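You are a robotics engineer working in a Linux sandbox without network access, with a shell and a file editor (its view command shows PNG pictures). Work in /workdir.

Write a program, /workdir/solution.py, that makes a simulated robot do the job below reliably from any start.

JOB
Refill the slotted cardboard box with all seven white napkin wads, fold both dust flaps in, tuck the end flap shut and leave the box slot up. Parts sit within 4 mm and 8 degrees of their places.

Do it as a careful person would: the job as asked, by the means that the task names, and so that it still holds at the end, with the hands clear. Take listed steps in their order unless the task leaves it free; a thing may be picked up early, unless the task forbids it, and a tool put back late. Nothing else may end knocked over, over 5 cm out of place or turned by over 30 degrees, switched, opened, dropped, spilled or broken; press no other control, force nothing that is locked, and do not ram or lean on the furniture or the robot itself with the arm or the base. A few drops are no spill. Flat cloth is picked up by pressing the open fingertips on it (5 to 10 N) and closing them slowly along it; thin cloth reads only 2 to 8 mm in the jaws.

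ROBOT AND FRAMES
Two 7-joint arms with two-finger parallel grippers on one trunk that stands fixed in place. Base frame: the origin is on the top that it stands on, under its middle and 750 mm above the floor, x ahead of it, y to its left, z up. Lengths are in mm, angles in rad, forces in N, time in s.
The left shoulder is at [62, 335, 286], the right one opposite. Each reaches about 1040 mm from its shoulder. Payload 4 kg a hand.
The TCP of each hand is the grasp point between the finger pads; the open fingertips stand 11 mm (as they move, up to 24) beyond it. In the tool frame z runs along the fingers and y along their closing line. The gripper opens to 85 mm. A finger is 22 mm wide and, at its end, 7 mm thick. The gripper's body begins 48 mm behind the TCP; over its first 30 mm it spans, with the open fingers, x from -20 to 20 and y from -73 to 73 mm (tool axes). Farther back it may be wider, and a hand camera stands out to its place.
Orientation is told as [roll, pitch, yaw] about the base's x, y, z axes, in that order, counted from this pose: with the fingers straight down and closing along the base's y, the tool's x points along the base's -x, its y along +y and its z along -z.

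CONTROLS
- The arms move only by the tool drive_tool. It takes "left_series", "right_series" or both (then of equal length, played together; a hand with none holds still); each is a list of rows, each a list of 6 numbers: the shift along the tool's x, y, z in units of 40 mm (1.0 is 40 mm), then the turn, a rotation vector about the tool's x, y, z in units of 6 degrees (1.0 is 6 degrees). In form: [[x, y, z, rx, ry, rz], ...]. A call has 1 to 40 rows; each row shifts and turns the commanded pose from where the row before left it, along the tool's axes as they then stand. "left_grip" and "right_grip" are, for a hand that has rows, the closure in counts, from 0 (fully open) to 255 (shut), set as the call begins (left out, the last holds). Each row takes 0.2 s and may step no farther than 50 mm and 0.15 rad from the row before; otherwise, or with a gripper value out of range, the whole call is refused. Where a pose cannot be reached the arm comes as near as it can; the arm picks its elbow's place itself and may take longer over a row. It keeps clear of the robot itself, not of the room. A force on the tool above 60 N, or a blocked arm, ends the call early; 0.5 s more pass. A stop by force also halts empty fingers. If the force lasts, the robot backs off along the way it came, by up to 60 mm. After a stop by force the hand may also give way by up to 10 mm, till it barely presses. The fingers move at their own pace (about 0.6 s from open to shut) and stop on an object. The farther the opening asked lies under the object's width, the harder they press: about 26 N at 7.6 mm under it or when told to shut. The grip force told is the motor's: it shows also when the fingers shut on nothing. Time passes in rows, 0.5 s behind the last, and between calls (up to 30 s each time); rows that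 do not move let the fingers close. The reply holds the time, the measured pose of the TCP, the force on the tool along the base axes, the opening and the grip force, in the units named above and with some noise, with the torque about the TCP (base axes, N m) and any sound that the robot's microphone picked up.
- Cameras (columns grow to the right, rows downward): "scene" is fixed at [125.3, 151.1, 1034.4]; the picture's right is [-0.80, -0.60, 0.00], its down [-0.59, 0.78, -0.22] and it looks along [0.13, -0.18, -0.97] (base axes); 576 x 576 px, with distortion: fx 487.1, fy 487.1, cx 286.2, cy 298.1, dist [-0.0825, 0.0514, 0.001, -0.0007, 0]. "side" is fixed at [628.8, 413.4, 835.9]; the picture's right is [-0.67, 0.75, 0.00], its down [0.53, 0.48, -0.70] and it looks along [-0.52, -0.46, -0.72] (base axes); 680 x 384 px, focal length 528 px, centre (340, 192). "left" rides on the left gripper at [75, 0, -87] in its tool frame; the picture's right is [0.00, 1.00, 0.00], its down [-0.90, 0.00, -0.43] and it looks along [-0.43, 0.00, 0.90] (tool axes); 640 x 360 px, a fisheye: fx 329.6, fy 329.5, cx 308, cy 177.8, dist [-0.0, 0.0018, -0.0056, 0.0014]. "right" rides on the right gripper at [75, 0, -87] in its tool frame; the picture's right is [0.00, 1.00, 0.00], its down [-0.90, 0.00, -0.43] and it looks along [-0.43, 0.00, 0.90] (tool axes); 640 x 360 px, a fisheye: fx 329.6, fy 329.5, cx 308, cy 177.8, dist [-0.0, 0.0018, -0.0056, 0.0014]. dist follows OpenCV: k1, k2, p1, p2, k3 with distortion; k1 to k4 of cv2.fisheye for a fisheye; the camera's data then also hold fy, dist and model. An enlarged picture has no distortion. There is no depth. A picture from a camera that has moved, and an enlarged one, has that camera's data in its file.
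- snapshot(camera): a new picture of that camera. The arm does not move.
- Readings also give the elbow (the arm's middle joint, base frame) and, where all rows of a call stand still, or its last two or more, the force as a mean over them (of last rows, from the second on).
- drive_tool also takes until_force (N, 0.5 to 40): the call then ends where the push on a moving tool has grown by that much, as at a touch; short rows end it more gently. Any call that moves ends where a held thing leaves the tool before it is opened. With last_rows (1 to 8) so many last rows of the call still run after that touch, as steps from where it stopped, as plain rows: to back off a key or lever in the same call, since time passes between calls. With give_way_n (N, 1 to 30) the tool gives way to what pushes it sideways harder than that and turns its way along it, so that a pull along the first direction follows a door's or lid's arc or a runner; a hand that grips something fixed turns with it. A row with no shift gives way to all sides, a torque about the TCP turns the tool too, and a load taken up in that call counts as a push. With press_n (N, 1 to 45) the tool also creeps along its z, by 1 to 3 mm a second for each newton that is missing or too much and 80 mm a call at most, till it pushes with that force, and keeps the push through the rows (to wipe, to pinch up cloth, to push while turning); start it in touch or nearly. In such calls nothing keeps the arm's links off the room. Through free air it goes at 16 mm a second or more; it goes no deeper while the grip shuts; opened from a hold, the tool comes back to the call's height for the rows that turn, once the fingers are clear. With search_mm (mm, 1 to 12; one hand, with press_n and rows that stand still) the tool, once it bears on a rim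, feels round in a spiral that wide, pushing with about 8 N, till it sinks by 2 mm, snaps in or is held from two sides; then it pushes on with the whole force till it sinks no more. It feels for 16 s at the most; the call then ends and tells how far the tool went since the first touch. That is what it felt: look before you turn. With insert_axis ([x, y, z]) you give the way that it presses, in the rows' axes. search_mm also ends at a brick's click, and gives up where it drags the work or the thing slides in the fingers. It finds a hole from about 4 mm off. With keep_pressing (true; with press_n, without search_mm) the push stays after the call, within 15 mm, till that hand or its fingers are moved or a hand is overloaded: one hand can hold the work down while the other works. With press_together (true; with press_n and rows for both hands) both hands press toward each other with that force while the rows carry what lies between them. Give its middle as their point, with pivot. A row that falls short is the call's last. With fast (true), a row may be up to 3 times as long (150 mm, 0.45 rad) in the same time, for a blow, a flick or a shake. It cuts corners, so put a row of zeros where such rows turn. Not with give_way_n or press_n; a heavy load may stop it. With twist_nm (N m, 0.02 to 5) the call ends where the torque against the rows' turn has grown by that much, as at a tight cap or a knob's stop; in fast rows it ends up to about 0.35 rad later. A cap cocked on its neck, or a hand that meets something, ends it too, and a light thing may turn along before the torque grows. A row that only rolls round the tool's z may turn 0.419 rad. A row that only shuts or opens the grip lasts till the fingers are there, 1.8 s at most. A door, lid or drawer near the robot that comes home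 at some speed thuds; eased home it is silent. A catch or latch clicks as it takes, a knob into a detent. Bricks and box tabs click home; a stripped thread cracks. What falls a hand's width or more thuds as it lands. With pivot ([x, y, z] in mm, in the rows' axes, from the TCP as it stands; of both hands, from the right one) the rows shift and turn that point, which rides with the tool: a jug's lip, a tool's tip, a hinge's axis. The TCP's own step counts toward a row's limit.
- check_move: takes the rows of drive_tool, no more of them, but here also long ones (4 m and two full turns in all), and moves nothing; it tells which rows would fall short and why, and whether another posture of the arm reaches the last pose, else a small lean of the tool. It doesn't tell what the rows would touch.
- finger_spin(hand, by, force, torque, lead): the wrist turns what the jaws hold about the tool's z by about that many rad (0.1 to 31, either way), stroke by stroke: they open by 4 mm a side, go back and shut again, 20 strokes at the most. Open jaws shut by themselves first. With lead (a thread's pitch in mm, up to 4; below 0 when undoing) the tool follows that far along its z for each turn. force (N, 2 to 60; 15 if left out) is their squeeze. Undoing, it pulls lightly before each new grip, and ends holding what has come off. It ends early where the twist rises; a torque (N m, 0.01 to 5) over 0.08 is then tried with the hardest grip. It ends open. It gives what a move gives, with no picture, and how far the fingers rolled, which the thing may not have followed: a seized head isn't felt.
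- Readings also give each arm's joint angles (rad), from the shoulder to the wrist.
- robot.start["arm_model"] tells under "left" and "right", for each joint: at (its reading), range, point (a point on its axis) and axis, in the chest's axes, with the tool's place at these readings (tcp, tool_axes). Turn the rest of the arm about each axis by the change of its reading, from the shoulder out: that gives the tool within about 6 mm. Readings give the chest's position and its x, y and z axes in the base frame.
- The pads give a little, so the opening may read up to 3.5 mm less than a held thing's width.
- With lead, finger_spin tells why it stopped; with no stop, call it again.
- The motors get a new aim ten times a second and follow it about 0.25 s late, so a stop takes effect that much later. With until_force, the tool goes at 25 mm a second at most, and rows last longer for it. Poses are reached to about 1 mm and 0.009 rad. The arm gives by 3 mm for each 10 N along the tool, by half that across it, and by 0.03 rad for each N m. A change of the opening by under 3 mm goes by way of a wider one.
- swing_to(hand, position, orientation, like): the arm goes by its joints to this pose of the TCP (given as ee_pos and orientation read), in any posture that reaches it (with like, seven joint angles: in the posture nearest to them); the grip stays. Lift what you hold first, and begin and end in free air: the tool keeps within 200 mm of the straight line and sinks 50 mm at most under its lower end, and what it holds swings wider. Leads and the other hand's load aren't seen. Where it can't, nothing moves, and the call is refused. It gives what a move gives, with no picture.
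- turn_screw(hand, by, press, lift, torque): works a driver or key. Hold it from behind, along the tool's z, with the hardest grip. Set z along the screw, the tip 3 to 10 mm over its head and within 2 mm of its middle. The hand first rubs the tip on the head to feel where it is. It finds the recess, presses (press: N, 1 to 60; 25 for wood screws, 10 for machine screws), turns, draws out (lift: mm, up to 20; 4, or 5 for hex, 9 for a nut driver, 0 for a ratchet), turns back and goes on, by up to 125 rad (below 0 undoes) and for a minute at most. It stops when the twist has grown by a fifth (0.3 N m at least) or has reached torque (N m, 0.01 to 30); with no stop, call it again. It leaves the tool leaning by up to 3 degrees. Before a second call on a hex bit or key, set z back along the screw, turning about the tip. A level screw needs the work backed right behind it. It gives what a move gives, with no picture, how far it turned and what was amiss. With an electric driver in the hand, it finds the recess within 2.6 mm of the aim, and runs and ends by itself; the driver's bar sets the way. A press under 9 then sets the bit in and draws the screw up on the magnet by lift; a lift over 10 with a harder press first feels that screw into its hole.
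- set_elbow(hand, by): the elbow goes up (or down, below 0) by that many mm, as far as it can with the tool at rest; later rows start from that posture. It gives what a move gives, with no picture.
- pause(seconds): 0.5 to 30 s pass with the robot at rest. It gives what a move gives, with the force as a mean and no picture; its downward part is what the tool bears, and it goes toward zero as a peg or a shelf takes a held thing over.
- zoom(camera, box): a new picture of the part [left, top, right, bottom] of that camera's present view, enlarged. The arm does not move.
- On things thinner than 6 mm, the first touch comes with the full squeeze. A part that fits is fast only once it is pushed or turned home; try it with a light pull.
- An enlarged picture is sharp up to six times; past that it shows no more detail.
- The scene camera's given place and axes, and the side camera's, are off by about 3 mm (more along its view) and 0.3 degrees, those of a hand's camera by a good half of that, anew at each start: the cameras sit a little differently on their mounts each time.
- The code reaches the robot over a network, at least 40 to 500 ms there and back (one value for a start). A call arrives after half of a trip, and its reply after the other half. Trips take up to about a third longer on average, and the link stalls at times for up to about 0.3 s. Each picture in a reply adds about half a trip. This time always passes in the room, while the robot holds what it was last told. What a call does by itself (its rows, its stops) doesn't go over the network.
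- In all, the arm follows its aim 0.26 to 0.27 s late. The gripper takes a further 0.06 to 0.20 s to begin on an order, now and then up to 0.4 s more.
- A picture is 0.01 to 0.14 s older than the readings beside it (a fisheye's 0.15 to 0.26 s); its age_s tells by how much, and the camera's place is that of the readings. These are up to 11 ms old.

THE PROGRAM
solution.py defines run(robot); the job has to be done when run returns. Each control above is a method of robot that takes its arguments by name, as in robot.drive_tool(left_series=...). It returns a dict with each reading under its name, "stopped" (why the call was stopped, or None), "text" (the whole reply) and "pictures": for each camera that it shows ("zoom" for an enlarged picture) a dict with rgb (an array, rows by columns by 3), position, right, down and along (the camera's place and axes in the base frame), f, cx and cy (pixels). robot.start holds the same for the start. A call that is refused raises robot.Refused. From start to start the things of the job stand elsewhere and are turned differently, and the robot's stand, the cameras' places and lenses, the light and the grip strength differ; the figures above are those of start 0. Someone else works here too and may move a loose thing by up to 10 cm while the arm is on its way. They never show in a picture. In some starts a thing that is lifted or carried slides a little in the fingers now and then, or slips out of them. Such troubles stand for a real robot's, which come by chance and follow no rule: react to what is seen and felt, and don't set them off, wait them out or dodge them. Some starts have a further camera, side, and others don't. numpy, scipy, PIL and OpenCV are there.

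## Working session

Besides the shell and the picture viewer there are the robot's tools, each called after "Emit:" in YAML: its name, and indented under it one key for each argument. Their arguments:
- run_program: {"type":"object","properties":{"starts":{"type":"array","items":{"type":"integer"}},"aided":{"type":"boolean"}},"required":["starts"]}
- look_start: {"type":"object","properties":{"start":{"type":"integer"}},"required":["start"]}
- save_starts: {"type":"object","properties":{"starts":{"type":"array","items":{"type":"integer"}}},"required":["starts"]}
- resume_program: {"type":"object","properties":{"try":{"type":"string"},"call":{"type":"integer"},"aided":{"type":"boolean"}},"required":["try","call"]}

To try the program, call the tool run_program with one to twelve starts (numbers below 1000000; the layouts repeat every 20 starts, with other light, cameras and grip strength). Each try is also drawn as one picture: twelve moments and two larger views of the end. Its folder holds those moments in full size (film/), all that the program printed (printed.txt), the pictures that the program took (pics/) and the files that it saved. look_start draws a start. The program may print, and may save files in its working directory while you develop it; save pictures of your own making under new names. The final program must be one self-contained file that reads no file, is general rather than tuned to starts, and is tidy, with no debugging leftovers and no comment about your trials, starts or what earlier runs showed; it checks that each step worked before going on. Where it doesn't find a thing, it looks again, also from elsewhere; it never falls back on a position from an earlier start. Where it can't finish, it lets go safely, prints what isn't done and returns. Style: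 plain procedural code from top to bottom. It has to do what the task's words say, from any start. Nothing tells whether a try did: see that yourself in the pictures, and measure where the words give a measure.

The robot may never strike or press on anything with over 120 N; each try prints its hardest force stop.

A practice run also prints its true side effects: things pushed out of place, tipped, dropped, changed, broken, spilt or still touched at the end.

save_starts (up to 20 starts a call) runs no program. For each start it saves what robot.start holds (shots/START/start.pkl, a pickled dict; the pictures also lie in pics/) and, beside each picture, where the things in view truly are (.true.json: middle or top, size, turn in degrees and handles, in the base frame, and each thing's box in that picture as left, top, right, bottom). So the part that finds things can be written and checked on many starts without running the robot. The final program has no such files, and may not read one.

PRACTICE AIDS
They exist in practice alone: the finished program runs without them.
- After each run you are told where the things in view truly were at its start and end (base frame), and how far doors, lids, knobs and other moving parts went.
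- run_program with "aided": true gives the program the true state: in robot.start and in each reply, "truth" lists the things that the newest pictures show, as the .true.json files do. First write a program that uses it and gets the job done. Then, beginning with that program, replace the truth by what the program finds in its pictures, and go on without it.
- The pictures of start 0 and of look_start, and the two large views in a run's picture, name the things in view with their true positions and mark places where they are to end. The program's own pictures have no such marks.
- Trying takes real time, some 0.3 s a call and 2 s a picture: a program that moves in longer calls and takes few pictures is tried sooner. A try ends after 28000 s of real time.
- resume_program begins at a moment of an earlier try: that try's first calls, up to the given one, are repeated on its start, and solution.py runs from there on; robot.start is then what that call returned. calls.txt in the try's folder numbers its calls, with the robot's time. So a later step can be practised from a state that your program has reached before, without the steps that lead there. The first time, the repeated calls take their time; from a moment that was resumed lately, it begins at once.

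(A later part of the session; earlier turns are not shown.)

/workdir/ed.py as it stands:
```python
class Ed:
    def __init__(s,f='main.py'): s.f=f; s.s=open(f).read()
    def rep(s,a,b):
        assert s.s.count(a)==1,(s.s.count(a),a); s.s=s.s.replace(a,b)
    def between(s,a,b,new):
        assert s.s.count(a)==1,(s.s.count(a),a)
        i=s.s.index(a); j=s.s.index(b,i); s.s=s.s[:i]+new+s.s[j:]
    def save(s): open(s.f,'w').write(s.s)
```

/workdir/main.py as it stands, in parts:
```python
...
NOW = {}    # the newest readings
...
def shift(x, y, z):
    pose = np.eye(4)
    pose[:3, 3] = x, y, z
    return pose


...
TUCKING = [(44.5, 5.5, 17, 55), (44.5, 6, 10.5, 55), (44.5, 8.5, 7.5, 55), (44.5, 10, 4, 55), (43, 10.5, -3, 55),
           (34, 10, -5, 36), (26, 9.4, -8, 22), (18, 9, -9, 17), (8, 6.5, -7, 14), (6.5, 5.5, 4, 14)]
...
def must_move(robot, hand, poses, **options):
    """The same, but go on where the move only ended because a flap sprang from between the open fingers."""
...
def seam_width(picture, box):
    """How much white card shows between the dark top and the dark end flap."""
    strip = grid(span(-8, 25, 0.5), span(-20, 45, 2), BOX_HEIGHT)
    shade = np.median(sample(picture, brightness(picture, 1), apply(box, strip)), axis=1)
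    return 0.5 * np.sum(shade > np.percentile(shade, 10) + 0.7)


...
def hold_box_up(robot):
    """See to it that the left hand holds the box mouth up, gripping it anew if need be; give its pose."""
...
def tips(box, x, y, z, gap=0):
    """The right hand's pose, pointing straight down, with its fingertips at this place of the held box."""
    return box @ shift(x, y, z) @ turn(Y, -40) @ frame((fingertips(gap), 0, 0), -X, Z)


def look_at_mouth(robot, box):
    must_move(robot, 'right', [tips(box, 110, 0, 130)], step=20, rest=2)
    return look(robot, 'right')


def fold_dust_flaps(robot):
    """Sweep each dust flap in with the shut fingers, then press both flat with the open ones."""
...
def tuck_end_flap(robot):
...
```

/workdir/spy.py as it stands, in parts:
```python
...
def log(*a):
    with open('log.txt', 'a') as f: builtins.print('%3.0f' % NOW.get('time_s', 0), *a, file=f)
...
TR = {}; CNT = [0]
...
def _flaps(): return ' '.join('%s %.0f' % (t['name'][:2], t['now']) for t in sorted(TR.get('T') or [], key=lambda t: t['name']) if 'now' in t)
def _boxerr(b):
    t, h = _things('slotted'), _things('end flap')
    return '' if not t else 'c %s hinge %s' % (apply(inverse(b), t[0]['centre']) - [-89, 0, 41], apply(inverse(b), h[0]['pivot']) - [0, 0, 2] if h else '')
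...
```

```bash
cd /workdir && sed -n 400,800p main.py
```

```text
    shade = np.nan_to_num(sample(picture, brightness(picture, 2), strip))
    return strip[2 + np.clip(shade[4:] - shade[:-4], 0, 0.3).sum(1).argmax(), 0, 0]


def white_bars(picture):
    """Score and pose for all that looks like the upper edge of a standing wad."""
    image, points = brightness(picture, 2), grid(span(-330, 330, 2), span(-330, 330, 2), WAD_TOP)
    white, bars = np.percentile(image, 97), []
    for heading in span(45, 135, 3):
        area = shift(300, -180, 0) @ turn(Z, heading)
        middle = cv2.blur(np.nan_to_num(sample(picture, image, apply(area, points))), (3, 1))
        darker, lighter = np.sort([np.roll(middle, 4, 1), np.roll(middle, -4, 1)], axis=0)
        ridge = 2 * np.clip(middle - lighter, -0.1, 0.15) + 0.5 * np.clip(middle - darker, 0, 0.6)
        score = cv2.blur(ridge * np.clip(1 + 1.5 * (middle - white), 0, 1) * (darker > 1), (1, 73))
        peaks = (score > 0.43) & (score == cv2.dilate(score, np.ones((41, 9))))
        bars += [(s, area @ shift(*p) @ turn(X, 90) @ shift(0, -53, 0)) for s, p in zip(score[peaks], points[peaks])]
    return bars


def mimics(fallen, standing, picture):
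    """Whether the line of sight to what looks like a standing wad's upper edge meets this fallen wad."""
    edge, eye = apply(standing, 53 * Y), picture['position']
    sight = edge + np.outer(span(-20, WAD_TOP, 4), edge - eye) / (eye[2] - WAD_TOP)
    return np.all(abs(apply(inverse(fallen), sight)) < (90, 70, 10), axis=1).any()


def same_wad(one, other):
    along, _, across = abs(apply(inverse(other), one[:3, 3]))
    return along < 140 and across < 25


def spot_standing_wads(pictures, fallen):
    """The poses of the wads that stand in the rack; the farthest first."""
    bars = [(score, wad) for picture in pictures for score, wad in white_bars(picture)
            if not any(mimics(other, wad, picture) for other in fallen)]
    wads = []
    for _, wad in sorted(bars, key=lambda bar: -bar[0]):
        x, y = wad[:2, 3]
        on_table = 20 < x < TABLE['edge'] + 30 and -480 < y < 0 and np.hypot(*wad[:2, 3] - RIGHT_SHOULDER[:2]) > 90
        if on_table and not any(same_wad(wad, other) for other in wads):
            wads.append(wad)
    return sorted(wads, key=lambda wad: -wad[0, 3])


def measure_wad(picture, guess):
    """The pose of a standing wad, seen from close above; None if there is none near the guess."""
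    wad, contrast = fit_outline(picture, brightness(picture, 2), WAD_EDGE, guess, Y, (44, 16, 12))
    return wad if min(contrast[:4]) > 0.05 and contrast[:4].mean() > 0.15 and max(contrast[4:]) > 0.1 else None


def spot_flowers(picture):
    """The line of sight (from, through) to each orange spot on white."""
    points, blue = grid(span(40, 640, 1), span(-560, 300, 1), 50), brightness(picture, 2)
    tint, shade = (np.nan_to_num(sample(picture, image, points)) for image in (orange(picture, 0.7), blue))
    around = cv2.GaussianBlur(tint, (0, 0), 6)
    peaks = cv2.GaussianBlur(tint, (0, 0), 2.2) - around
    white = cv2.GaussianBlur(shade, (0, 0), 4) > np.percentile(blue, 99) - 0.75
    white &= around < cv2.erode(around, np.ones((21, 21))) + 0.2
    spots = points[white & (peaks > 0.025) & (peaks == cv2.dilate(peaks, np.ones((5, 5))))]
    return np.reshape([(picture['position'], spot) for spot in spots], (-1, 2, 3))


def row_of(spots, first, second):
    """The evenly spaced spots that follow on from these two."""
    row = [first, second]
    while len(row) < 10:
        misses = np.linalg.norm(spots - 2 * row[-1] + row[-2], axis=1)
        if misses.min() > 3:
            break
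        row.append(spots[misses.argmin()])
    return row


def flower_corners(sights):
    """A rough pose for each wad's corner from which a long and a short row of flowers are seen to run."""
    camera, spots, wads = frame(sights[0, 0], -Z, X), sights[:, 1], []
    for corner in spots:
        neighbours = spots[np.linalg.norm(spots - corner, axis=1).argsort()[1:4]]
        _, short, long = sorted((row_of(spots, corner, other) for other in neighbours), key=len)
        if 3 < len(short) <= 7 < len(long):
            known = np.vstack([FLOWERS[FLOWERS[:, 1] < -37][:len(long)], FLOWERS[:len(short)]]) * [1, 1, 0]
            seen = apply(inverse(camera), long + short)
            _, spin, place = cv2.solvePnP(known, seen[:, :2] / seen[:, 2:], np.eye(3), None, flags=cv2.SOLVEPNP_IPPE)
            if 50 < np.linalg.norm(place) < 1000 and np.isfinite(spin).all():
                wads.append(camera @ shift(*place[:, 0] + 4 * unit(place[:, 0])) @ turn(np.degrees(spin[:, 0]), 1))
    return wads


def flower_misses(wad, sights):
    """How far from the nearest flower each line of sight meets the wad's face."""
    start, through = apply(inverse(wad), sights).transpose(1, 0, 2)
    hits = start + (through - start) * (abs(start[:, 2:]) - 4) / np.maximum(abs(through - start)[:, 2:], 1)
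    return (hits - FLOWERS[np.linalg.norm(hits[:, None] - FLOWERS, axis=2).argmin(1)])[:, :2]


def fit_flowers(guess, sights):
    """The pose near the guess whose flowers lie on the most lines of sight."""
    def moved(by):
        return guess @ shift(*by[:3]) @ turn(by[3:], 1)

    close = sights[np.linalg.norm(flower_misses(guess, sights), axis=1) < 25]
    if len(close) < 16:
        return guess
    return moved(least_squares(lambda by: flower_misses(moved(by), close).ravel(), np.zeros(6), loss='cauchy',
                               bounds=(-80, 80), max_nfev=30).x)


def spot_fallen_wads(pictures):
    """The poses of the wads that do not stand upright, from their flowers; the highest, then the farthest, first."""
    views = [sights for sights in map(spot_flowers, pictures) if len(sights) > 10]
    fits = [fit_flowers(guess, np.vstack(views)) for sights in views for guess in flower_corners(sights)]
    counts = [[sum(np.linalg.norm(flower_misses(wad, sights), axis=1) < 2) for sights in views] for wad in fits]
    wads = []
    for wad, count in sorted(zip(fits, counts), key=lambda fit: -sum(fit[1])):
        if max(count) > 17 and all(np.linalg.norm((wad - other)[:3, 3]) > 25 for other in wads):
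            wads.append(wad)
    fallen = [wad for wad in wads if abs(wad[2, 1]) < 0.97 or abs(wad[2, 3] + 53 - WAD_TOP) > 15]
    return sorted(fallen, key=lambda wad: -max(wad[2, 3], 8) - 0.01 * wad[0, 3])


def measure_held_wad(picture, guess):
    """The pose of the wad that is held over the box's top, from the flowers round a corner; None if unseen."""
    wad, contrast = fit_outline(picture, orange(picture, 1), LEADING_FLOWERS, guess, Z, (44, 44, 24))
    return wad if sum(contrast > 0.08) >= 5 and sum(contrast[7:] > 0.08) >= 2 else None


def count_wads(picture, box):
    """How many wads lie in the box, from where the top one's flowers are seen to end through the slot.

    Only a wad that has slid home gives a whole number. None if no flowers are seen.
    """
    slot = grid(span(SLOT_END + 20, SLOT_START - 2, 0.25), span(-19, 7, 0.5), BOX_HEIGHT)
    flowers = slot[sample(picture, orange(picture, 1.5) - orange(picture, 8), apply(box, slot)) > 0.13]
    if len(flowers) < 30:
        return None
    x, _, z = apply(inverse(box), picture['position'])
    top = z - (z - BOX_HEIGHT) * (FLOWERS_END - x) / (np.percentile(flowers[:, 0], 99) - x)
    return (top - 1.5) / 8.45


def end_flap_angle(picture, box):
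    """How far the end flap stands open, from where its white tip gives way to the darker table."""
    angles, tip = span(20, 85, 1), grid([0], span(-45, 45, 5), FLAP_LENGTH)[0]
    tips = [apply(box @ shift(0, 0, 2) @ turn(Y, angle), tip) for angle in angles]
    shade = np.median(sample(picture, brightness(picture, 1), tips), axis=1)
    return angles[2 + np.argmax(shade[:-4] - shade[4:])]


def seam_width(picture, box):
    """How much white card shows between the dark top and the dark end flap."""
    strip = grid(span(-8, 25, 0.5), span(-20, 45, 2), BOX_HEIGHT)
    shade = np.median(sample(picture, brightness(picture, 1), apply(box, strip)), axis=1)
    return 0.5 * np.sum(shade > np.percentile(shade, 10) + 0.7)


# ---------------------------------------------------------------- holding the box

def calibrate_camera(robot, box):
    """Learn where the left camera really sits, by seeing the print on the box from three places."""
    first, hand = look(robot, 'left'), tool('left')
    marks = learn_marks(first, box)
    slopes, shifts = [0.3 * np.eye(3)], [np.zeros(3)]
    for view in (shift(130, 20, 115) @ BOX_GRIP, shift(-100, 134, 115) @ turn(Z, 90) @ BOX_GRIP):
        must_move(robot, 'left', [box @ view], rest=3)
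        picture = look(robot, 'left')
        known, found = (apply(box, points) for points in match_marks(picture, box, marks, 26))
        slopes.append((parallax(first, hand, known) - parallax(picture, tool('left'), found)).reshape(-1, 3))
        shifts.append((found - known)[:, :2].ravel())
    slopes, shifts = np.vstack(slopes), np.concatenate(shifts)
    MOUNT['left'] = least_squares(lambda off: slopes @ off - shifts, np.zeros(3), loss='cauchy', f_scale=0.5).x
    must_move(robot, 'left', [hand], rest=0)


def approach_box(robot, box):
    """Bring the left hand just above its grip on the box near this guess; give the box's pose, or None."""
    for aside, height in [(20, 115)] + [(0, 45)] * 4:
        if not move(robot, 'left', [box @ shift(0, aside, height) @ BOX_GRIP], gap=70, rest=3):
            break
        guess, box = box, measure_box(look(robot, 'left'), box)
        if box is None:
            break
        if 'left' not in MOUNT:
            calibrate_camera(robot, box)
        if height < 100 and near(box, guess, 3, 1.5):
            return box
    must_move(robot, 'left', [shift(0, 0, max(0, 200 - tool('left')[2, 3])) @ tool('left')])
    return None


def find_box(robot):
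    """Look for the box from several places; leave the left hand just above its grip and give the box's pose."""
    for _ in range(2):
        swing(robot, 'left', LEFT_JOINTS)
        ruled_out = []
        for lookout in BOX_LOOKOUTS:
            move(robot, 'left', [lookout], rest=2)
            pictures = [look(robot, name) for name in ('scene', 'side', 'left') if name in robot.start['pictures']]
            score, guess = max((spot_box(picture, ruled_out) for picture in pictures), key=lambda found: found[0])
            if score > 0.4:
                box = approach_box(robot, guess)
                if box is not None:
                    return box
                ruled_out.append(guess)
    raise Trouble('the box was not found')


def grip_box(robot):
    """Pinch the box between its slot and its closed end."""
    BOX['shaken'] = 'home' in BOX
    for _ in range(4):
        box = find_box(robot)
        grip = box @ BOX_GRIP
        if move(robot, 'left', [shift(0, 0, 30) @ grip, grip], step=5, until_force=6):
            if 42 < set_fingers(robot, 'left', 0) < 53:
                hand = tool('left')
                box = frame(hand[:3, 3] * [1, 1, 0], Z, -hand[:3, 1]) @ shift(BOX_LENGTH - opening('left') / 2, 0, 0)
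                BOX.setdefault('home', box)
                BOX['marks'] = learn_marks(look(robot, 'left'), box)
                BOX['in hand'] = inverse(hand) @ box
                return box
        set_fingers(robot, 'left', 70)
        must_move(robot, 'left', [shift(0, 0, 110) @ grip], step=20)
    raise Trouble('the box could not be gripped')


def held_box(robot):
    """Look how the box sits in the left hand and give its pose; None if it is no longer seen there."""
    if 'in hand' not in BOX or opening('left') < 38:
        return None
    box = track_box(look(robot, 'left'), tool('left') @ BOX['in hand'], BOX['marks'])
    if box is not None:
        BOX['in hand'] = inverse(tool('left')) @ box
    return box


def carry_box(robot, boxes, step=20, **options):
    poses = [box @ inverse(BOX['in hand']) for box in boxes]
    return move(robot, 'left', poses, step=step, swivel=0.08, rest=2, **options)


def release_box(robot):
    """Set the box down where it stood, if the left hand still has it, and take the hand up."""
    if 'in hand' not in BOX:
        return
    home = BOX['home']
    if opening('left') > 38:
        way = [BOX_ON_THE_WAY, home @ shift(-45, 60, 30), home @ shift(0, 0, 25)]
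        if carry_box(robot, way if (tool('left') @ BOX['in hand'])[2, 0] > 0.2 else way[1:]):
            held_box(robot)
    if opening('left') > 38:
        box = tool('left') @ BOX['in hand']
        place = home if near(box, home, 60, 20) else frame(box[:3, 3] * [1, 1, 0], Z, box[:3, 0])
        carry_box(robot, [place @ shift(0, 0, 12), place @ shift(0, 0, -1)], step=3, until_force=8)
        set_fingers(robot, 'left', 66)
    del BOX['in hand']
    hand = tool('left')
    must_move(robot, 'left', [hand @ shift(0, 0, -50), frame((*hand[:2, 3], 230), -Z, hand[:3, 0])], step=20, rest=2)


def hold_box_up(robot):
    """See to it that the left hand holds the box mouth up, gripping it anew if need be; give its pose."""
    for _ in range(8):
        box = held_box(robot)
        if box is None:
            release_box(robot)
            box = grip_box(robot)
        if near(box, BOX_HELD, 12, 4):
            return box
        way = [box @ shift(-15, 15, 8), box @ shift(-45, 60, 30)] if box[2, 3] < 20 else []
        if not carry_box(robot, [BOX_HELD] if box[2, 0] > 0.2 else way + [BOX_ON_THE_WAY, BOX_HELD]):
            release_box(robot)
    raise Trouble('the box could not be held up')


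def put_box_back(robot):
    """Leave the box slot up where it stood."""
    for _ in range(3):
        release_box(robot)
        must_move(robot, 'left', [BOX['home'] @ shift(0, 20, 115) @ BOX_GRIP], gap=70, rest=2)
        box = measure_box(look(robot, 'left'), BOX['home'])
        if box is not None and near(box, BOX['home'], 15, 8):
            return
        box = grip_box(robot)
        carry_box(robot, [shift(0, 0, 30) @ box])
    raise Trouble('the box was not seen lying where it stood')


# ---------------------------------------------------------------- taking a wad

def survey(robot, attempt):
    """Look at the rack and the table from all sides; give the wads that stand and those that have fallen."""
    pictures, elsewhere = [], [(0, 0, 0), (30, 30, -40), (-20, -40, -40)][attempt % 3]
    for lookout in WAD_LOOKOUTS if attempt else WAD_LOOKOUTS[:-3]:
        move(robot, 'right', [shift(*elsewhere) @ lookout], gap=0, rest=2)
        pictures.append(look(robot, 'right'))
    TABLE['edge'] = table_edge(max(pictures, key=lambda picture: picture['position'][0]))
    fallen = spot_fallen_wads(pictures)
    return spot_standing_wads(pictures, fallen), fallen


def find_wad(robot, wads):
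    """Leave the right hand above the next standing wad and give its pose, or None. Keeps the list up to date."""
    for _ in range(10):
        if not wads:
            break
        guess = wads[0]
        hover = guess @ shift(10, 75, 0) @ WAD_GRIP
        way = [hover] if near(hover, tool('right'), 100, 30) else [shift(0, 0, 40) @ hover, hover]
        wad = measure_wad(look(robot, 'right'), guess) if move(robot, 'right', way, gap=24, rest=2) else None
        if wad is None:
            TABLE['tried in vain'].append(wads.pop(0) @ WAD_GRIP)
            continue
        wads[:] = [wad @ inverse(guess) @ other for other in wads]
        if near(wad, guess, 12, 3) and abs(apply(inverse(guess), wad[:3, 3])[2]) < 5:
            if len(wads) > 1 or 'rack' not in TABLE:
                TABLE['rack'] = wads[-1] @ shift(0, 53 - WAD_TOP, 3 * RACK_PITCH) @ turn(X, -90)
            TABLE['slot'] = wads.pop(0)
            return wad
    return None


def holds_wad():
    return 4 < opening('right') < 12


def untried(hand):
    return not any(near(hand, pose, 20, 20) for pose in TABLE['tried in vain'])


def pinch(robot, wad, hand, gap):
    """Close the right hand at this pose and draw the wad up; if none comes, leave things be and back off."""
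    across = wad[:3, 2] if abs(wad[2, 2]) < 0.8 else np.zeros(3)
    out, before = shift(*70 * unit(Z - across[2] * across)) @ hand, hand @ shift(0, 0, -52)
    up = shift(0, 0, max(60, 230 - out[2, 3]))
    if move(robot, 'right', [before], gap=gap, step=20, rest=0):
        move(robot, 'right', [hand], step=5, until_force=5)
    if near(tool('right'), hand, 8, 5) and set_fingers(robot, 'right', 0) > 4:
        move(robot, 'right', [out, up @ out], step=15)
        if holds_wad() and not NOW['stopped']:
            return True
        if opening('right') > 4:
            TABLE['tried in vain'].append(hand)
            move(robot, 'right', [out] if tool('right')[2, 3] > out[2, 3] else [], step=15)
            move(robot, 'right', [hand], step=5, until_force=5)
    else:
        TABLE['tried in vain'].append(hand)
    set_fingers(robot, 'right', gap)
    if not move(robot, 'right', [tool('right') @ shift(0, 0, -40), up @ out @ shift(0, 0, -52)], step=20):
        clear_right_hand(robot)
    return False


def obstacles(wad, wads):
    """Points on the table, the trunk, the rack, the held box and the other wads, with those that may bear this one."""
    things = [(np.eye(4), grid(span(TABLE['edge'] - 600, TABLE['edge'], 15), span(-750, 450, 15), 0))]
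    things += [(np.eye(4), grid((-60, 0, 60), (-60, 0, 60), z)) for z in span(20, 500, 40)]
    others = [other for other in wads if other is not wad]
    if 'rack' in TABLE:
        things += [(TABLE['rack'], grid(span(-80, 80, 20), span(-150, 150, 20), 8))]
        things += [(TABLE['rack'], grid((-47, 47), span(-140, 140, 10), z)) for z in (26, 41, 56)]
        if wad[2, 3] > WAD_TOP - 5:
            others += [TABLE['rack'] @ shift(0, k * RACK_PITCH, WAD_TOP - 53) @ turn(X, 90) for k in range(-3, 4)]
    if 'in hand' in BOX:
        box = tool('left') @ BOX['in hand']
        things += [(box, grid(span(-180, 90, 30), span(-75, 75, 30), z)) for z in (0, 41, 82)]
    things += [(other, grid(span(-74, 74, 18.5), span(-53, 53, 21.2), z)) for other in others for z in (-4, 4)]
    return np.vstack([apply(pose, points).reshape(-1, 3) for pose, points in things])


def clearance(hand, points):
    """How far the right hand at this pose stays from the points."""
    offsets = apply(inverse(hand), points)[:, None] - HAND_BLOCKS[:, :3]
    return (abs(offsets) - HAND_BLOCKS[:, 3:]).max(2).min()


def ways_to_pinch(wad, points):
    """Poses of the right hand at a fallen wad, each with the grip that it will give; the freest first."""
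    ways, sides = [], [np.eye(4), turn(X, 180), turn(Y, 180), turn(Z, 180)]
    for side, (x, y, angle), back, lean in product(sides, WAD_PINCHES, (0, 12), (0, 18, -18, 35, -35)):
        grip = shift(x, y, 0) @ turn(Z, -angle) @ frame((0, back, 0), -Y, -X)
        hand = wad @ side @ grip @ shift(0, 0, 5) @ turn(X, lean) @ shift(0, 0, -5)
        if hand[2, 2] < 0.1 and untried(hand):
            room = min(clearance(hand @ shift(0, 0, -distance), points) for distance in (0, 25, 52))
            if room > -3:
                ways.append((min(room, 8) - abs(lean) / 12 - back / 6 - abs(angle - 30) / 25, hand, grip))
    return [way[1:] for way in sorted(ways, key=lambda way: -way[0])]


def plan_pinch(robot, fallen, wads):
    """The first of the fallen wads that the right hand can get at: with the hand's pose, grip and posture above it."""
    for wad in fallen:
        for hand, grip in ways_to_pinch(wad, obstacles(wad, wads)):
            before, up = hand @ shift(0, 0, -52), shift(0, 0, max(130, 230 - hand[2, 3]))
            joints = posture_for(robot, [hand, before, up @ hand, up @ before])
            if joints is not None:
                return wad, hand, grip, joints
    return None


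def ways_to_push(wad, fallen):
    """Directions and distances that bring a lying wad to the table's edge, or first out of the rack's line.
```

```bash
cd /workdir && sed -n 800,1200p main.py; cat mk.sh; cat lg.sh; cat x20.py
```

```text
    """Directions and distances that bring a lying wad to the table's edge, or first out of the rack's line.

    With each goes the way from the middle of a side that can be pushed on to the middle of the wad.
    """
    foremost = max(other[0, 3] for other in fallen if abs(other[1, 3] - wad[1, 3]) < 170)
    rack, to_edge = TABLE['rack'], TABLE['edge'] - 17 - foremost
    aside, behind, _ = apply(inverse(rack), wad[:3, 3])
    outward = np.sign(aside) * rack[:3, 0] * (abs(aside) < 220)
    ahead = -rack[:3, 1] if outward[0] < 0 and to_edge > 70 else X
    ways = [(ahead, to_edge / ahead[0])] if abs(aside) > 100 or behind < -150 else []
    ways += [(sign * rack[:3, 0], 185 - sign * aside) for sign in (1, -1) if sign * aside > -30]
    ways += [(-X, 90)] if to_edge < 70 and abs(aside) > 160 else []
    sides = [sign * side for sign in (1, -1) for side in (53 * wad[:3, 1], 74 * wad[:3, 0])]
    return [(way, distance, inward) for way, distance in ways if distance > 4
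            for inward in sorted(sides, key=lambda side: np.linalg.norm(side) / 70 - unit(side) @ (way + 0.4 * outward))
            if unit(inward) @ way > 0.5]


def pushing(wad, way, distance, inward, lean, aside):
    """The right hand's poses that push a wad so far that way, by one of its sides, in a curve that squares it."""
    path = [frame((*wad[:2, 3], 0), Z, inward)]
    x, _, z = apply(inverse(path[0]), wad[:3, 3] - inward)
    raised = z > 14 or min(z, wad[2, 3]) > 10
    touch = shift(x, aside, max(z - 2, 10.5) if raised else 2.5) @ turn(Y, lean)
    behind = touch @ frame((-11, 0, fingertips(60)), -Z, X if path[0][1, 0] < 0.7 else -X)
    farthest = max(TABLE['edge'] - 19, wad[0, 3])
    while (path[-1] - path[0])[:3, 3] @ way < distance - 2 and path[-1][0, 3] <= farthest:
        askew = np.degrees(np.cross(path[-1][:3, 0], way)[2])
        path.append(path[-1] @ shift(4, 0, 0) @ turn(Z, np.clip(askew, -2, 2)))
    return [pose @ behind for pose in [path[0] @ shift(-8, 0, 0)] + path]


def plan_push(fallen):
    """The poses of the first push that the right hand has room and reach for; None if there is none."""
    for wad in fallen:
        points = obstacles(wad, fallen)
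        for way, lean, aside in product(ways_to_push(wad, fallen), (0, 30), (0, 22, -22)):
            poses = pushing(wad, *way, lean, aside)
            room = min(clearance(poses[0] @ shift(0, y, 0), points[points[:, 2] > 0]) for y in (-14, 14))
            reach = np.linalg.norm(apply(poses[0], -WRIST * Z) - RIGHT_SHOULDER)
            if room > 0 and reach > 255 and len(poses) > 3 and untried(poses[0]):
                return poses
    return None


def push_wad(robot, poses):
    """Push on, with the open fingertips, a wad that cannot be pinched where it lies."""
    TABLE['tried in vain'].append(poses[0])
    if move(robot, 'right', [shift(0, 0, 200) @ poses[0], shift(0, 0, 25) @ poses[0]], gap=60, step=25):
        move(robot, 'right', poses, step=6, until_force=4)
    hand = shift(*(poses[-2] - poses[-1])[:3, 3]) @ tool('right')
    move(robot, 'right', [hand, frame((*hand[:2, 3], 270), hand[:3, 2], hand[:3, 0])], step=25)


def in_the_way(wad):
    """Whether a standing wad sticks out of the rack on the side where the hand comes from."""
    return 'rack' in TABLE and apply(inverse(TABLE['rack']), wad[:3, 3])[0] > 40


def make_room(robot):
    """Take the held box out of the right hand's way."""
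    if 'in hand' in BOX and opening('left') > 38 and not near(tool('left') @ BOX['in hand'], BOX_ASIDE, 20, 10):
        carry_box(robot, [BOX_ASIDE])


def take_wad(robot, wads):
    """Take the next wad and give the hand's pose on it.

    Wads that have fallen on the rack come first, then those that stand, then those on the table.
    """
    for attempt in range(12):
        if attempt % 6 == 0:
            TABLE['tried in vain'] = []
        take_posture(robot, READY_JOINTS)
        if attempt:
            make_room(robot)
        wads[:], fallen = (wads, []) if wads else survey(robot, attempt)
        every = fallen + wads
        wads[:] = sorted((wad for wad in wads if untried(wad @ WAD_GRIP)), key=in_the_way, reverse=True)
        first = [wad for wad in fallen if wad[2, 3] > 30] if wads else every
        if first or any(map(in_the_way, wads)):
            make_room(robot)
        plan = plan_pinch(robot, first, every)
        if plan:
            wad, hand, grip, joints = plan
            wads.clear()
            take_posture(robot, joints)
            if pinch(robot, wad, hand, 42):
                take_posture(robot, READY_JOINTS)
                if holds_wad():
                    return grip
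        elif wads:
            wad = find_wad(robot, wads)
            if wad is not None and pinch(robot, wad, wad @ WAD_GRIP, 24):
                return WAD_GRIP
            wads.clear()
        elif 'rack' in TABLE and (poses := plan_push(fallen)):
            push_wad(robot, poses)
    raise Trouble('no further wad could be taken')


# ---------------------------------------------------------------- filling

def clear_right_hand(robot):
    """Take the right hand away from the box or the rack, to where it is ready for either."""
    hand = tool('right')
    if hand[1, 3] > -50 and NOW['right_joint angles'][5] < 0:
        back = max(0, 185 - apply(inverse(BOX_HELD), hand[:3, 3])[0]) * BOX_HELD[:3, 0]
        move(robot, 'right', [shift(*back) @ hand, frame(MIDWAY, hand[:3, 2], hand[:3, 0]), READY], step=20)
    else:
        move(robot, 'right', [shift(0, 0, max(0, 250 - hand[2, 3])) @ hand], step=20)
    take_posture(robot, READY_JOINTS)


def put_wad_back(robot, grip=WAD_GRIP):
    """If the right hand still has a wad, stand that in the rack, in the wide space between two slots."""
    if holds_wad() and 'slot' in TABLE:
        outermost = apply(inverse(TABLE['rack']), TABLE['slot'][:3, 3])[1] < -2.5 * RACK_PITCH
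        seat = TABLE['slot'] @ shift(0, 0, RACK_PITCH * (-0.5 if outermost else 0.5)) @ grip
        if move(robot, 'right', [shift(0, 0, 180) @ seat, shift(0, 0, 120) @ seat], step=25):
            move(robot, 'right', [seat], step=5, until_force=3)
            set_fingers(robot, 'right', 18)
            hand = tool('right') @ shift(0, 0, -52)
            must_move(robot, 'right', [hand, shift(0, 0, 130) @ hand], step=20)


def entering(distance):
    """A wad's pose in the box's frame with its leading edge this far before the mouth."""
    return shift(0, 0, 70) @ turn(Y, -10) @ shift(74 + distance, 0, 0)


def check_grip(robot, box, grip):
    """Hold the wad over the box's top, where the left camera sees it; give the hand's pose on the wad.

    A wad that is not seen there has swung round in the fingers, so the hand turns till it shows.
    """
    swings = [grip @ turn(Y, angle) for angle in (25, 50)]
    for _ in range(8):
        must_move(robot, 'right', [box @ WAD_SHOWN @ grip], rest=2)
        guess = tool('right') @ inverse(grip)
        wad = measure_held_wad(look(robot, 'left'), guess)
        if wad is not None:
            grip = inverse(wad) @ tool('right')
            if near(wad, guess, 8, 3):
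                return grip
        elif swings and holds_wad():
            grip = swings.pop(0)
        else:
            break
    raise Trouble('the wad in the hand was not seen')


def put_wad_in(robot, grip):
    """Bring the wad's leading half into the mouth and let it slide down."""
    box = hold_box_up(robot)
    between = box @ entering(120) @ grip
    between[:3, 3] = MIDWAY
    clear_of_rack = shift(0, 0, max(0, 290 - tool('right')[2, 3])) @ tool('right')
    must_move(robot, 'right', [clear_of_rack, between, box @ shift(150, 0, 15) @ WAD_SHOWN @ grip], rest=0)
    for _ in range(3):
        must_move(robot, 'right', [box @ shift(90, 0, 5) @ WAD_SHOWN @ grip], rest=0)
        grip = check_grip(robot, box, grip)
        must_move(robot, 'right', [box @ shift(100, 0, 0) @ WAD_SHOWN @ grip, box @ entering(20) @ grip], step=30)
        if move(robot, 'right', [box @ entering(-62) @ grip], step=5, until_force=4) or not holds_wad():
            set_fingers(robot, 'right', 20)
            way_out = [box @ entering(distance) @ grip for distance in (18, 98)]
            must_move(robot, 'right', way_out + [shift(0, 60, 0) @ between, READY])
            return
        must_move(robot, 'right', [box @ entering(45) @ grip], step=10)
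        box = held_box(robot)
        if box is None:
            break
    BOX['shaken'] = True
    raise Trouble('a wad caught on the mouth')


def wad_arrived(robot, before, released):
    """Whether one more wad lies in the box than before; tips the box further if it has not slid home."""
    for _ in range(3):
        box = hold_box_up(robot)
        count = count_wads(look(robot, 'left'), box)
        if count is None and before < 2:
            return released     # the lowest wads may lie where the slot does not show their print
        if count is not None and count < before + 2.5:
            return count > before + (0.25 if released else 0.75)
        carry_box(robot, [box @ BOX_GRIP @ turn(X, 15) @ inverse(BOX_GRIP), box])
    raise Trouble('a wad did not slide home')


def spread_dust_flaps(robot):
    """Bend the dust flaps outward with the shut fingers; after a jolt they may narrow the mouth."""
    take_posture(robot, READY_JOINTS)
    box = hold_box_up(robot)
    must_move(robot, 'right', [tips(box, 110, 0, 130), tips(box, 30, 0, 75)], gap=0, step=30)
    for side in (1, -1):
        sweep = [tips(box, x, y * side, 58) for x, y in ((-2, 0), (0, 30), (17, 42), (25, 69))]
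        move(robot, 'right', sweep, step=5, until_force=6)
        must_move(robot, 'right', [tips(box, 40, 0, 85)], step=10)
    clear_right_hand(robot)
    BOX['shaken'] = False


def fill_box(robot):
    hold_box_up(robot)
    wads, inside = [], 0
    for _ in range(WAD_COUNT + 4):
        if BOX['shaken']:
            spread_dust_flaps(robot)
        grip, released = take_wad(robot, wads), True
        try:
            put_wad_in(robot, grip)
        except Trouble:
            released = False
            clear_right_hand(robot)
            put_wad_back(robot, grip)
            wads.clear()
        inside += wad_arrived(robot, inside, released)
        if inside == WAD_COUNT:
            return
    raise Trouble(f'only {inside} wads went in')


# ---------------------------------------------------------------- shutting

def fingertips(gap):
    """How far the fingertips stand beyond the tool's centre point at this opening."""
    return np.sqrt(57.5 ** 2 - (gap / 2 - 6) ** 2) - 33.4


def tips(box, x, y, z, gap=0):
    """The right hand's pose, pointing straight down, with its fingertips at this place of the held box."""
    return box @ shift(x, y, z) @ turn(Y, -40) @ frame((fingertips(gap), 0, 0), -X, Z)


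def look_at_mouth(robot, box):
    must_move(robot, 'right', [tips(box, 110, 0, 130)], step=20, rest=2)
    return look(robot, 'right')


def fold_dust_flaps(robot):
    """Sweep each dust flap in with the shut fingers, then press both flat with the open ones."""
    take_posture(robot, READY_JOINTS)
    for _ in range(3):
        box = hold_box_up(robot)
        must_move(robot, 'right', [tips(box, 110, 0, 130)], gap=0)
        for side in (1, -1):
            must_move(robot, 'right', [tips(box, 60, 95 * side, 110), tips(box, 22, 95 * side, 55)], step=15)
            must_move(robot, 'right', [tips(box, x, y * side, 55) for x, y in ((22, 62), (16, 45), (7, 38))], step=4)
            must_move(robot, 'right', [tips(box, 25, 30 * side, 70), tips(box, 60, 0, 110)], step=10)
        must_move(robot, 'right', [tips(box, 45, 0, 95, 80)], gap=80, rest=3)
        must_move(robot, 'right', [tips(box, 15, 0, 58, 80)], step=6, rest=0)
        must_move(robot, 'right', [tips(box, 8, 0, 58, 80)], step=2, rest=4)
        must_move(robot, 'right', [tips(box, 15, 0, 66, 80)], step=2, rest=0)
        must_move(robot, 'right', [tips(box, 45, 0, 120, 80)], step=10, rest=0)
        # A dust flap that is not folded in props the end flap wide open.
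        if end_flap_angle(look_at_mouth(robot, box), box) < 54:
            return
    raise Trouble('the dust flaps did not stay folded')


def finger_at_fold(box, angle, inward, beyond, slant):
    """The right hand's pose, opened by 20 mm, with the upper fingertip's inner edge so placed at the flap's fold."""
    point = apply(shift(0, 0, 2) @ turn(Y, angle), (-inward, 0, FLAP_LENGTH + beyond))
    return box @ shift(*point) @ turn(Y, -slant) @ frame((fingertips(20), 0, -10), -X, Y)


def push_tab_in(robot, box):
    """Bend the half open end flap's tab down with one fingertip, swing it in under the top and push it home.

    The finger first presses along the flap, so that the flap does not swing ahead of it.
    """
    way = [finger_at_fold(box, *place) for place in TUCKING]
    home = shift(*-10 * box[:3, 0]) @ way[-1]
    must_move(robot, 'right', [way[0] @ shift(0, 0, -25)], gap=20, rest=2)
    must_move(robot, 'right', way[:1], step=6, rest=2)
    must_move(robot, 'right', way[1:], step=2.5, swivel=0.05)
    must_move(robot, 'right', [home], step=2, rest=3)
    must_move(robot, 'right', [home @ shift(0, 0, -90)], step=10, rest=0)


def pull_end_flap_open(robot, box):
    """Hook the shut fingers behind a tab that has run up over the box's top, and pull the end flap half open."""
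    must_move(robot, 'right', [tips(box, -15, 0, 120)], gap=0, step=20)
    must_move(robot, 'right', [tips(box, x, 0, z) for x, z in ((-20, 94), (0, 92), (15, 84), (38.5, 74))], step=4, rest=2)
    must_move(robot, 'right', [tips(box, 35, 0, 85), tips(box, 70, 0, 120)], step=10)


def tuck_end_flap(robot):
    for _ in range(3):
        box = hold_box_up(robot)
        push_tab_in(robot, box)
        if seam_width(look_at_mouth(robot, box), box) < 10:
            BOX['shut'] = True
            return
        pull_end_flap_open(robot, box)
    raise Trouble('the end flap did not tuck in')


# ---------------------------------------------------------------- the job

def let_go(robot):
    for step in (clear_right_hand, put_wad_back, release_box):
        try:
            step(robot)
        except (Trouble, robot.Refused) as trouble:
            print(f'While letting go: {trouble}.')


def run(robot):
    NOW.update(robot.start)
    to_do = ['filling the box', 'folding the dust flaps', 'tucking the end flap', 'leaving the box slot up']
    try:
        fill_box(robot)
        del to_do[0]
        fold_dust_flaps(robot)
        del to_do[0]
        tuck_end_flap(robot)
        del to_do[0]
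        clear_right_hand(robot)
        put_box_back(robot)
        print('The box is filled, shut and lies slot up.')
    except (Trouble, robot.Refused) as trouble:
        print(f'Stopped: {trouble}. Not done: {", ".join(to_do)}.')
        let_go(robot)
#!/bin/bash
cat main.py spy.py "$@" > solution.py
#!/bin/bash
r=$1; shift
for d in $(ls -d runs/${r}_start* | sort -V); do echo == $d; cut -c1-${W:-170} $d/log.txt | grep -v -e calibrate -e grip_box -e 'standing 7 fallen \[\] true \[\]' -e 'heard: thud$' -e 'put_wad_back gap 2' -e 'put_wad_back gap 0' -e 'release_box l.*as much' -e 'measure_held_wad off' -e 'end_flap_angle 4' -e 'seam_width [5-8]' -e 'PRINT The box is filled' | awk '{k=$3 $4 $5 $6 $7 $8 $9 $10; if (c[k]++<1) print}' | head -${N:-45}; done
_mm = must_move
def must_move(robot, hand, poses, **k):
    if _who() != 'push_tab_in' or len(poses) < 5 and k.get('step') != 2: return _mm(robot, hand, poses, **k)
    for part in [poses[:-1], poses[-1:]] if len(poses) > 5 else [poses]:
        _mm(robot, hand, part, **{**k, 'rest': 0 if len(part) > 1 else k.get('rest', 1)})
        robot.snapshot(camera='right'); box = TR['box']
        tip = apply(inverse(box) @ tool('right'), (0, -10, fingertips(20)))
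        log('tip', tip, _flaps(), _boxerr(box), 'F', box[:3, :3].T @ NOW['right_ft_force'], 'gap', opening('right'))
_hbu = hold_box_up
def hold_box_up(robot):
    TR['box'] = _hbu(robot)
    return TR['box']
def experiment(robot):
    NOW.update(robot.start)
    hold_box_up(robot)
    fold_dust_flaps(robot)
    log('before', _boxerr(TR['box']), NOW['left_grasp_force'])
    tuck_end_flap(robot)
```

```bash
cd /workdir && cat runs/058_start114/log.txt | cut -c1-220; echo; cat runs/058_start62/log.txt | cut -c1-220; grep -il click runs/*/log.txt | tail -20; cat spy.py
```

```text
 19 #13 calibrate_camera [ 0.3 -0.5  0.5]
 27 #18 grip_box c [ 0.2 -0.4  0. ] hinge [ 0.3 -0.1  0. ]
 89 #38 end_flap_angle 46.0 bo 45 fr 17 re 17 tu 45
 89 before c [ 1.  -0.3  0.4] hinge [ 1.4 -0.1 -0. ] 39.1
103 tip [ 4.7 -0.3 72.3] bo 10 fr 4 re 4 tu -19 c [-1.3 -0.1 -1.6] hinge [-1.7  0.3 -2.7] F [ 3.1 -0.1  1.3] gap 22.5
106 tip [ 3.2 -0.5 79.4] bo 7 fr 4 re 4 tu -11 c [0.9 0.1 2. ] hinge [ 1.5 -0.1  2.8] F [ 3.3  0.4 -4.2] gap 22.5
106 #46 push_tab_in r [256. 195. 215.] F [ 0.6 -0.2 -0.5] gap 18.9  stopped in row 4 (right hand): the held thing left the tool; the commanded pose is now the measured one heard: thud
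110 tip [-4.1  0.4 84.2] bo -0 fr 2 re 2 tu 3 c [-0.6  0.1  0.8] hinge [-0.8 -0.1  0.9] F [ 5.5  0.6 -0.6] gap 19.7
116 #51 seam_width 7.0 bo -0 fr 2 re 2 tu 3
116 END bo -0 fr 2 re 2 tu 3

 15 #13 calibrate_camera [-1.3  0.6 -1.2]
 22 #18 grip_box c [-0.2  1.1  0. ] hinge [0.9 1.7 0. ]
 78 #38 end_flap_angle 46.0 bo 44 fr 16 re 16 tu 45
 78 before c [-0.1  0.9 -0.4] hinge [ 1.2  1.7 -0.4] 39.6
 91 tip [ 4.7  0.1 71.7] bo 11 fr 5 re 5 tu -21 c [-1.7  0.9 -1.5] hinge [-2.1  0.4 -2.9] F [ 5.1 -0.   1. ] gap 23.6
 91 #44 push_tab_in r [256. 189. 217.] F [-0.5 -0.5 -0.4] gap 19.6  stopped in row 6 (right hand): the held thing left the tool; the commanded pose is now the measured one 
 94 tip [ 3.5 -0.4 83.5] bo 4 fr 3 re 3 tu 0 c [0.6 0.9 0.4] hinge [1.3 1.2 0.8] F [ 0.1 -0.   0.8] gap 19.6
 96 tip [-4.2 -0.2 82.9] bo -0 fr 2 re 2 tu 3 c [-0.7  0.3  0.3] hinge [-0.7  0.6  0.1] F [ 4.8 -0.6 -0.3] gap 19.9
102 #51 seam_width 7.0 bo -0 fr 2 re 2 tu 3
102 END bo -0 fr 2 re 2 tu 3

# ======================= development harness =======================
import pickle, sys, builtins, traceback
np.set_printoptions(precision=1, suppress=True, linewidth=250)
def log(*a):
    with open('log.txt', 'a') as f: builtins.print('%3.0f' % NOW.get('time_s', 0), *a, file=f)
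def print(*a): builtins.print(*a); log('PRINT', *a)
TR = {}; CNT = [0]
def _who():
    names = [f.name for f in traceback.extract_stack() if f.name in globals() and not f.name.startswith('_') and f.name not in ('move', 'must_move', 'look', 'run', 'swing', 'carry_box')]
    return names[-1] if names else 'run'
class _Spy:
    def __init__(s, r): s.r = r; s.start = r.start; s.Refused = r.Refused; TR['T'] = r.start.get('truth')
    def __getattr__(s, name):
        def call(**kw):
            CNT[0] += 1
            try: r = getattr(s.r, name)(**kw)
            except s.r.Refused as e:
                CNT[0] -= 1; log('REFUSED', name, str(e)[:150]); raise
            if r.get('truth'): TR['T'] = r['truth']
            if name in ('snapshot', 'zoom'):
                d = {k: v for k, v in r.items() if k != 'text'}; d['S'] = {k: v for k, v in NOW.items() if k.startswith(('left_', 'right_', 'time'))}
                d['BOX'] = dict(BOX) if _who() == 'held_box' else {k: v for k, v in BOX.items() if k != 'marks'}; d['MOUNT'] = dict(MOUNT)
                pickle.dump(d, open('d%03d_%s_%s.pkl' % (CNT[0], _who(), kw['camera']), 'wb'))
            else:
                h = kw.get('hand') or ('left' if 'left_series' in kw else 'right')
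                x = ' | '.join(l[:110] for l in r['text'].split('\n') if not l.startswith(('left_', 'right_', 'chest', 'time_s', 'truth', 'stopped')) and 'joints allow' not in l and not l.startswith(('hardest', 'stops so far')))
                F = np.array(r[h + '_ft_force'])
                if x and not (x == 'heard: thud' and _who() in ('fold_dust_flaps', 'push_tab_in')) or r['stopped'] or np.linalg.norm(F) > 7 or TR.get('all'):
                    log('#%d' % CNT[0], _who(), h[0], np.array(r[h + '_ee_pos']).round(), 'F', F, 'gap', r[h + '_finger_gap'], np.array(r[h + '_joint angles']) if TR.get('all') or x and 'heard' not in x else '', (r['stopped'] or '')[:110], x)
            return r
        return call
def _things(word): return [t for t in TR.get('T') or [] if word in t['name']]
def _flaps(): return ' '.join('%s %.0f' % (t['name'][:2], t['now']) for t in sorted(TR.get('T') or [], key=lambda t: t['name']) if 'now' in t)
def _boxerr(b):
    t, h = _things('slotted'), _things('end flap')
    return '' if not t else 'c %s hinge %s' % (apply(inverse(b), t[0]['centre']) - [-89, 0, 41], apply(inverse(b), h[0]['pivot']) - [0, 0, 2] if h else '')
def _waderr(w):
    ts = _things('wad')
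    if not ts: return ''
    t = min(ts, key=lambda t: np.linalg.norm(t['centre'] - w[:3, 3]))
    return 'err %s yaw %.1f' % (apply(inverse(w), t['centre']), (t['yaw'] - np.degrees(np.arctan2(w[1, 0], w[0, 0])) + 90) % 180 - 90)
def _wv(w):
    ts = _things('wad')
    return apply(inverse(w), min(ts, key=lambda t: np.linalg.norm(t['centre'] - w[:3, 3]))['centre']) if ts else np.zeros(3)
def _wrap(name, tell):
    if name not in globals(): return
    f = globals()[name]
    def g(*a, **k):
        r = f(*a, **k); s = tell(r, *a)
        if s is not None: log('#%d' % CNT[0], name, s)
        return r
    globals()[name] = g
def _fo(r, *a): TR['c'] = r[1] * 10
_wrap('fit_outline', _fo)
_wrap('measure_box', lambda r, *a: None if r is not None and min(TR['c'][:2]) > 2 and np.sort(TR['c'][:4])[1:].mean() > 3.5 and near(r, a[1], 15, 5) else '%s %s' % ('None' if r is None else _boxerr(r), TR['c']))
_wrap('measure_wad', lambda r, *a: None if r is not None and near(r, a[1], 25, 5) and min(TR['c'][:5]) > 1.5 and np.abs(_wv(r)).max() < 4 else '%s %s' % ('None' if r is None else '%s %s' % (r[:2, 3].round(), _waderr(r)), TR['c']))
def _tb(r, pic, box, marks):
    if r is None: return 'None'
    D = inverse(box) @ r; rot = Rotation.from_matrix(D[:3, :3]).as_rotvec(degrees=True)
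    if np.linalg.norm(D[:3, 3]) > 1.5:
        TR['first'] = 1
        return 'moved %s %s %s gap %s %s %s' % (D[:3, 3], rot, _boxerr(r), opening('left'), NOW['left_grasp_force'], _flaps())
_wrap('track_box', _tb)
_wrap('measure_held_wad', lambda r, *a: None if r is not None and near(r, a[1], 8, 3) and np.abs(_wv(r)).max() < 5 else '%s %s' % ('None' if r is None else 'off %s %.1f %s' % ((inverse(a[1]) @ r)[:2, 3], np.degrees((inverse(a[1]) @ r)[1, 0]), _waderr(r)), ''.join('%d' % np.clip(2 * x, 0, 9) for x in TR['c'])))
_wrap('calibrate_camera', lambda r, *a: str(MOUNT['left']))
_wrap('grip_box', lambda r, *a: _boxerr(r))
_wrap('count_wads', lambda r, *a: TR.setdefault('n', []).append('-' if r is None else '%.1f' % r))
_wrap('put_wad_back', lambda r, *a: 'gap %s' % opening('right'))
_wrap('seam_width', lambda r, *a: '%s %s' % (r, _flaps()))
_wrap('end_flap_angle', lambda r, *a: '%s %s' % (r, _flaps()))
_lg = let_go
def let_go(robot):
    log('FAILED', [f.name for f in traceback.extract_tb(sys.exc_info()[2]) if f.name != 'g'][1:])
    for c in ('left', 'right', 'scene'): robot.snapshot(camera=c)
    _lg(robot)
_run = run
def run(robot):
    try: (globals().get('experiment') or _run)(_Spy(robot))
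    except Exception:
        log('FAILED', [f.name for f in traceback.extract_tb(sys.exc_info()[2])][1:], repr(sys.exc_info()[1])); r = _Spy(robot); r.pause(seconds=2)
        for c in ('left', 'right', 'scene'): r.snapshot(camera=c)
    log('END', _flaps(), *TR.get('n', []))
```

```bash
cd /workdir && cp main.py main_v9.py && python3 - <<'E'
from ed import Ed
e=Ed()
e.rep("""    must_move(robot, 'right', way[1:], step=2.5, swivel=0.05)
""","""    must_move(robot, 'right', way[1:-1], step=2.5, swivel=0.05, rest=0)
    must_move(robot, 'right', way[-1:], step=2.5)
""")
e.rep("""    must_move(robot, 'right', [tips(box, -15, 0, 120)], gap=0, step=20)
    must_move(robot, 'right', [tips(box, x, 0, z) for x, z in ((-20, 94), (0, 92), (15, 84), (38.5, 74))], step=4, rest=2)
""","""    sweep = [tips(box, x, 0, z) for x, z in ((-20, 94), (0, 92), (15, 84), (38.5, 74))]
    must_move(robot, 'right', [tips(box, -15, 0, 120)], gap=0, step=20)
    must_move(robot, 'right', sweep, step=4, rest=2)
""")
e.rep("""def tuck_end_flap(robot):
    for _ in range(3):
        box = hold_box_up(robot)
        push_tab_in(robot, box)
        if seam_width(look_at_mouth(robot, box), box) < 10:
""","""def tuck_end_flap(robot):
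    \"\"\"Tuck till the seam is narrow. A slightly wider one that outlasts a second stroke is the top's bowed edge.\"\"\"
    seam = np.inf
    for off in (0, 0, 1.4, -1.4):
        box = hold_box_up(robot)
        push_tab_in(robot, box @ shift(-off, 0, off))
        before, seam = seam, seam_width(look_at_mouth(robot, box), box)
        if seam < 10 or max(before, seam) < 13:
""")
e.save()
E
cat > x21.py <<'E'
_pt = push_tab_in
def push_tab_in(robot, box):
    TR['k'] = TR.get('k', 0) + 1
    if TR['k'] == 1:
        off = [-4.5, 4, -6, 5.5][int(abs(robot.start['left_ee_pos'][0] * 10)) % 4]
        log('forced', off)
        keep = TUCKING[:]
        TUCKING[:] = [(a, i + off * (a > 40), b, s) for a, i, b, s in keep]
        _pt(robot, box)
        TUCKING[:] = keep
    else:
        robot.snapshot(camera='right'); log('retry', _flaps(), _boxerr(box))
        _pt(robot, box)
def experiment(robot):
    NOW.update(robot.start)
    hold_box_up(robot)
    fold_dust_flaps(robot)
    tuck_end_flap(robot)
E
./mk.sh x21.py; awk 'length>120' main.py
```

```text
(no output)
```

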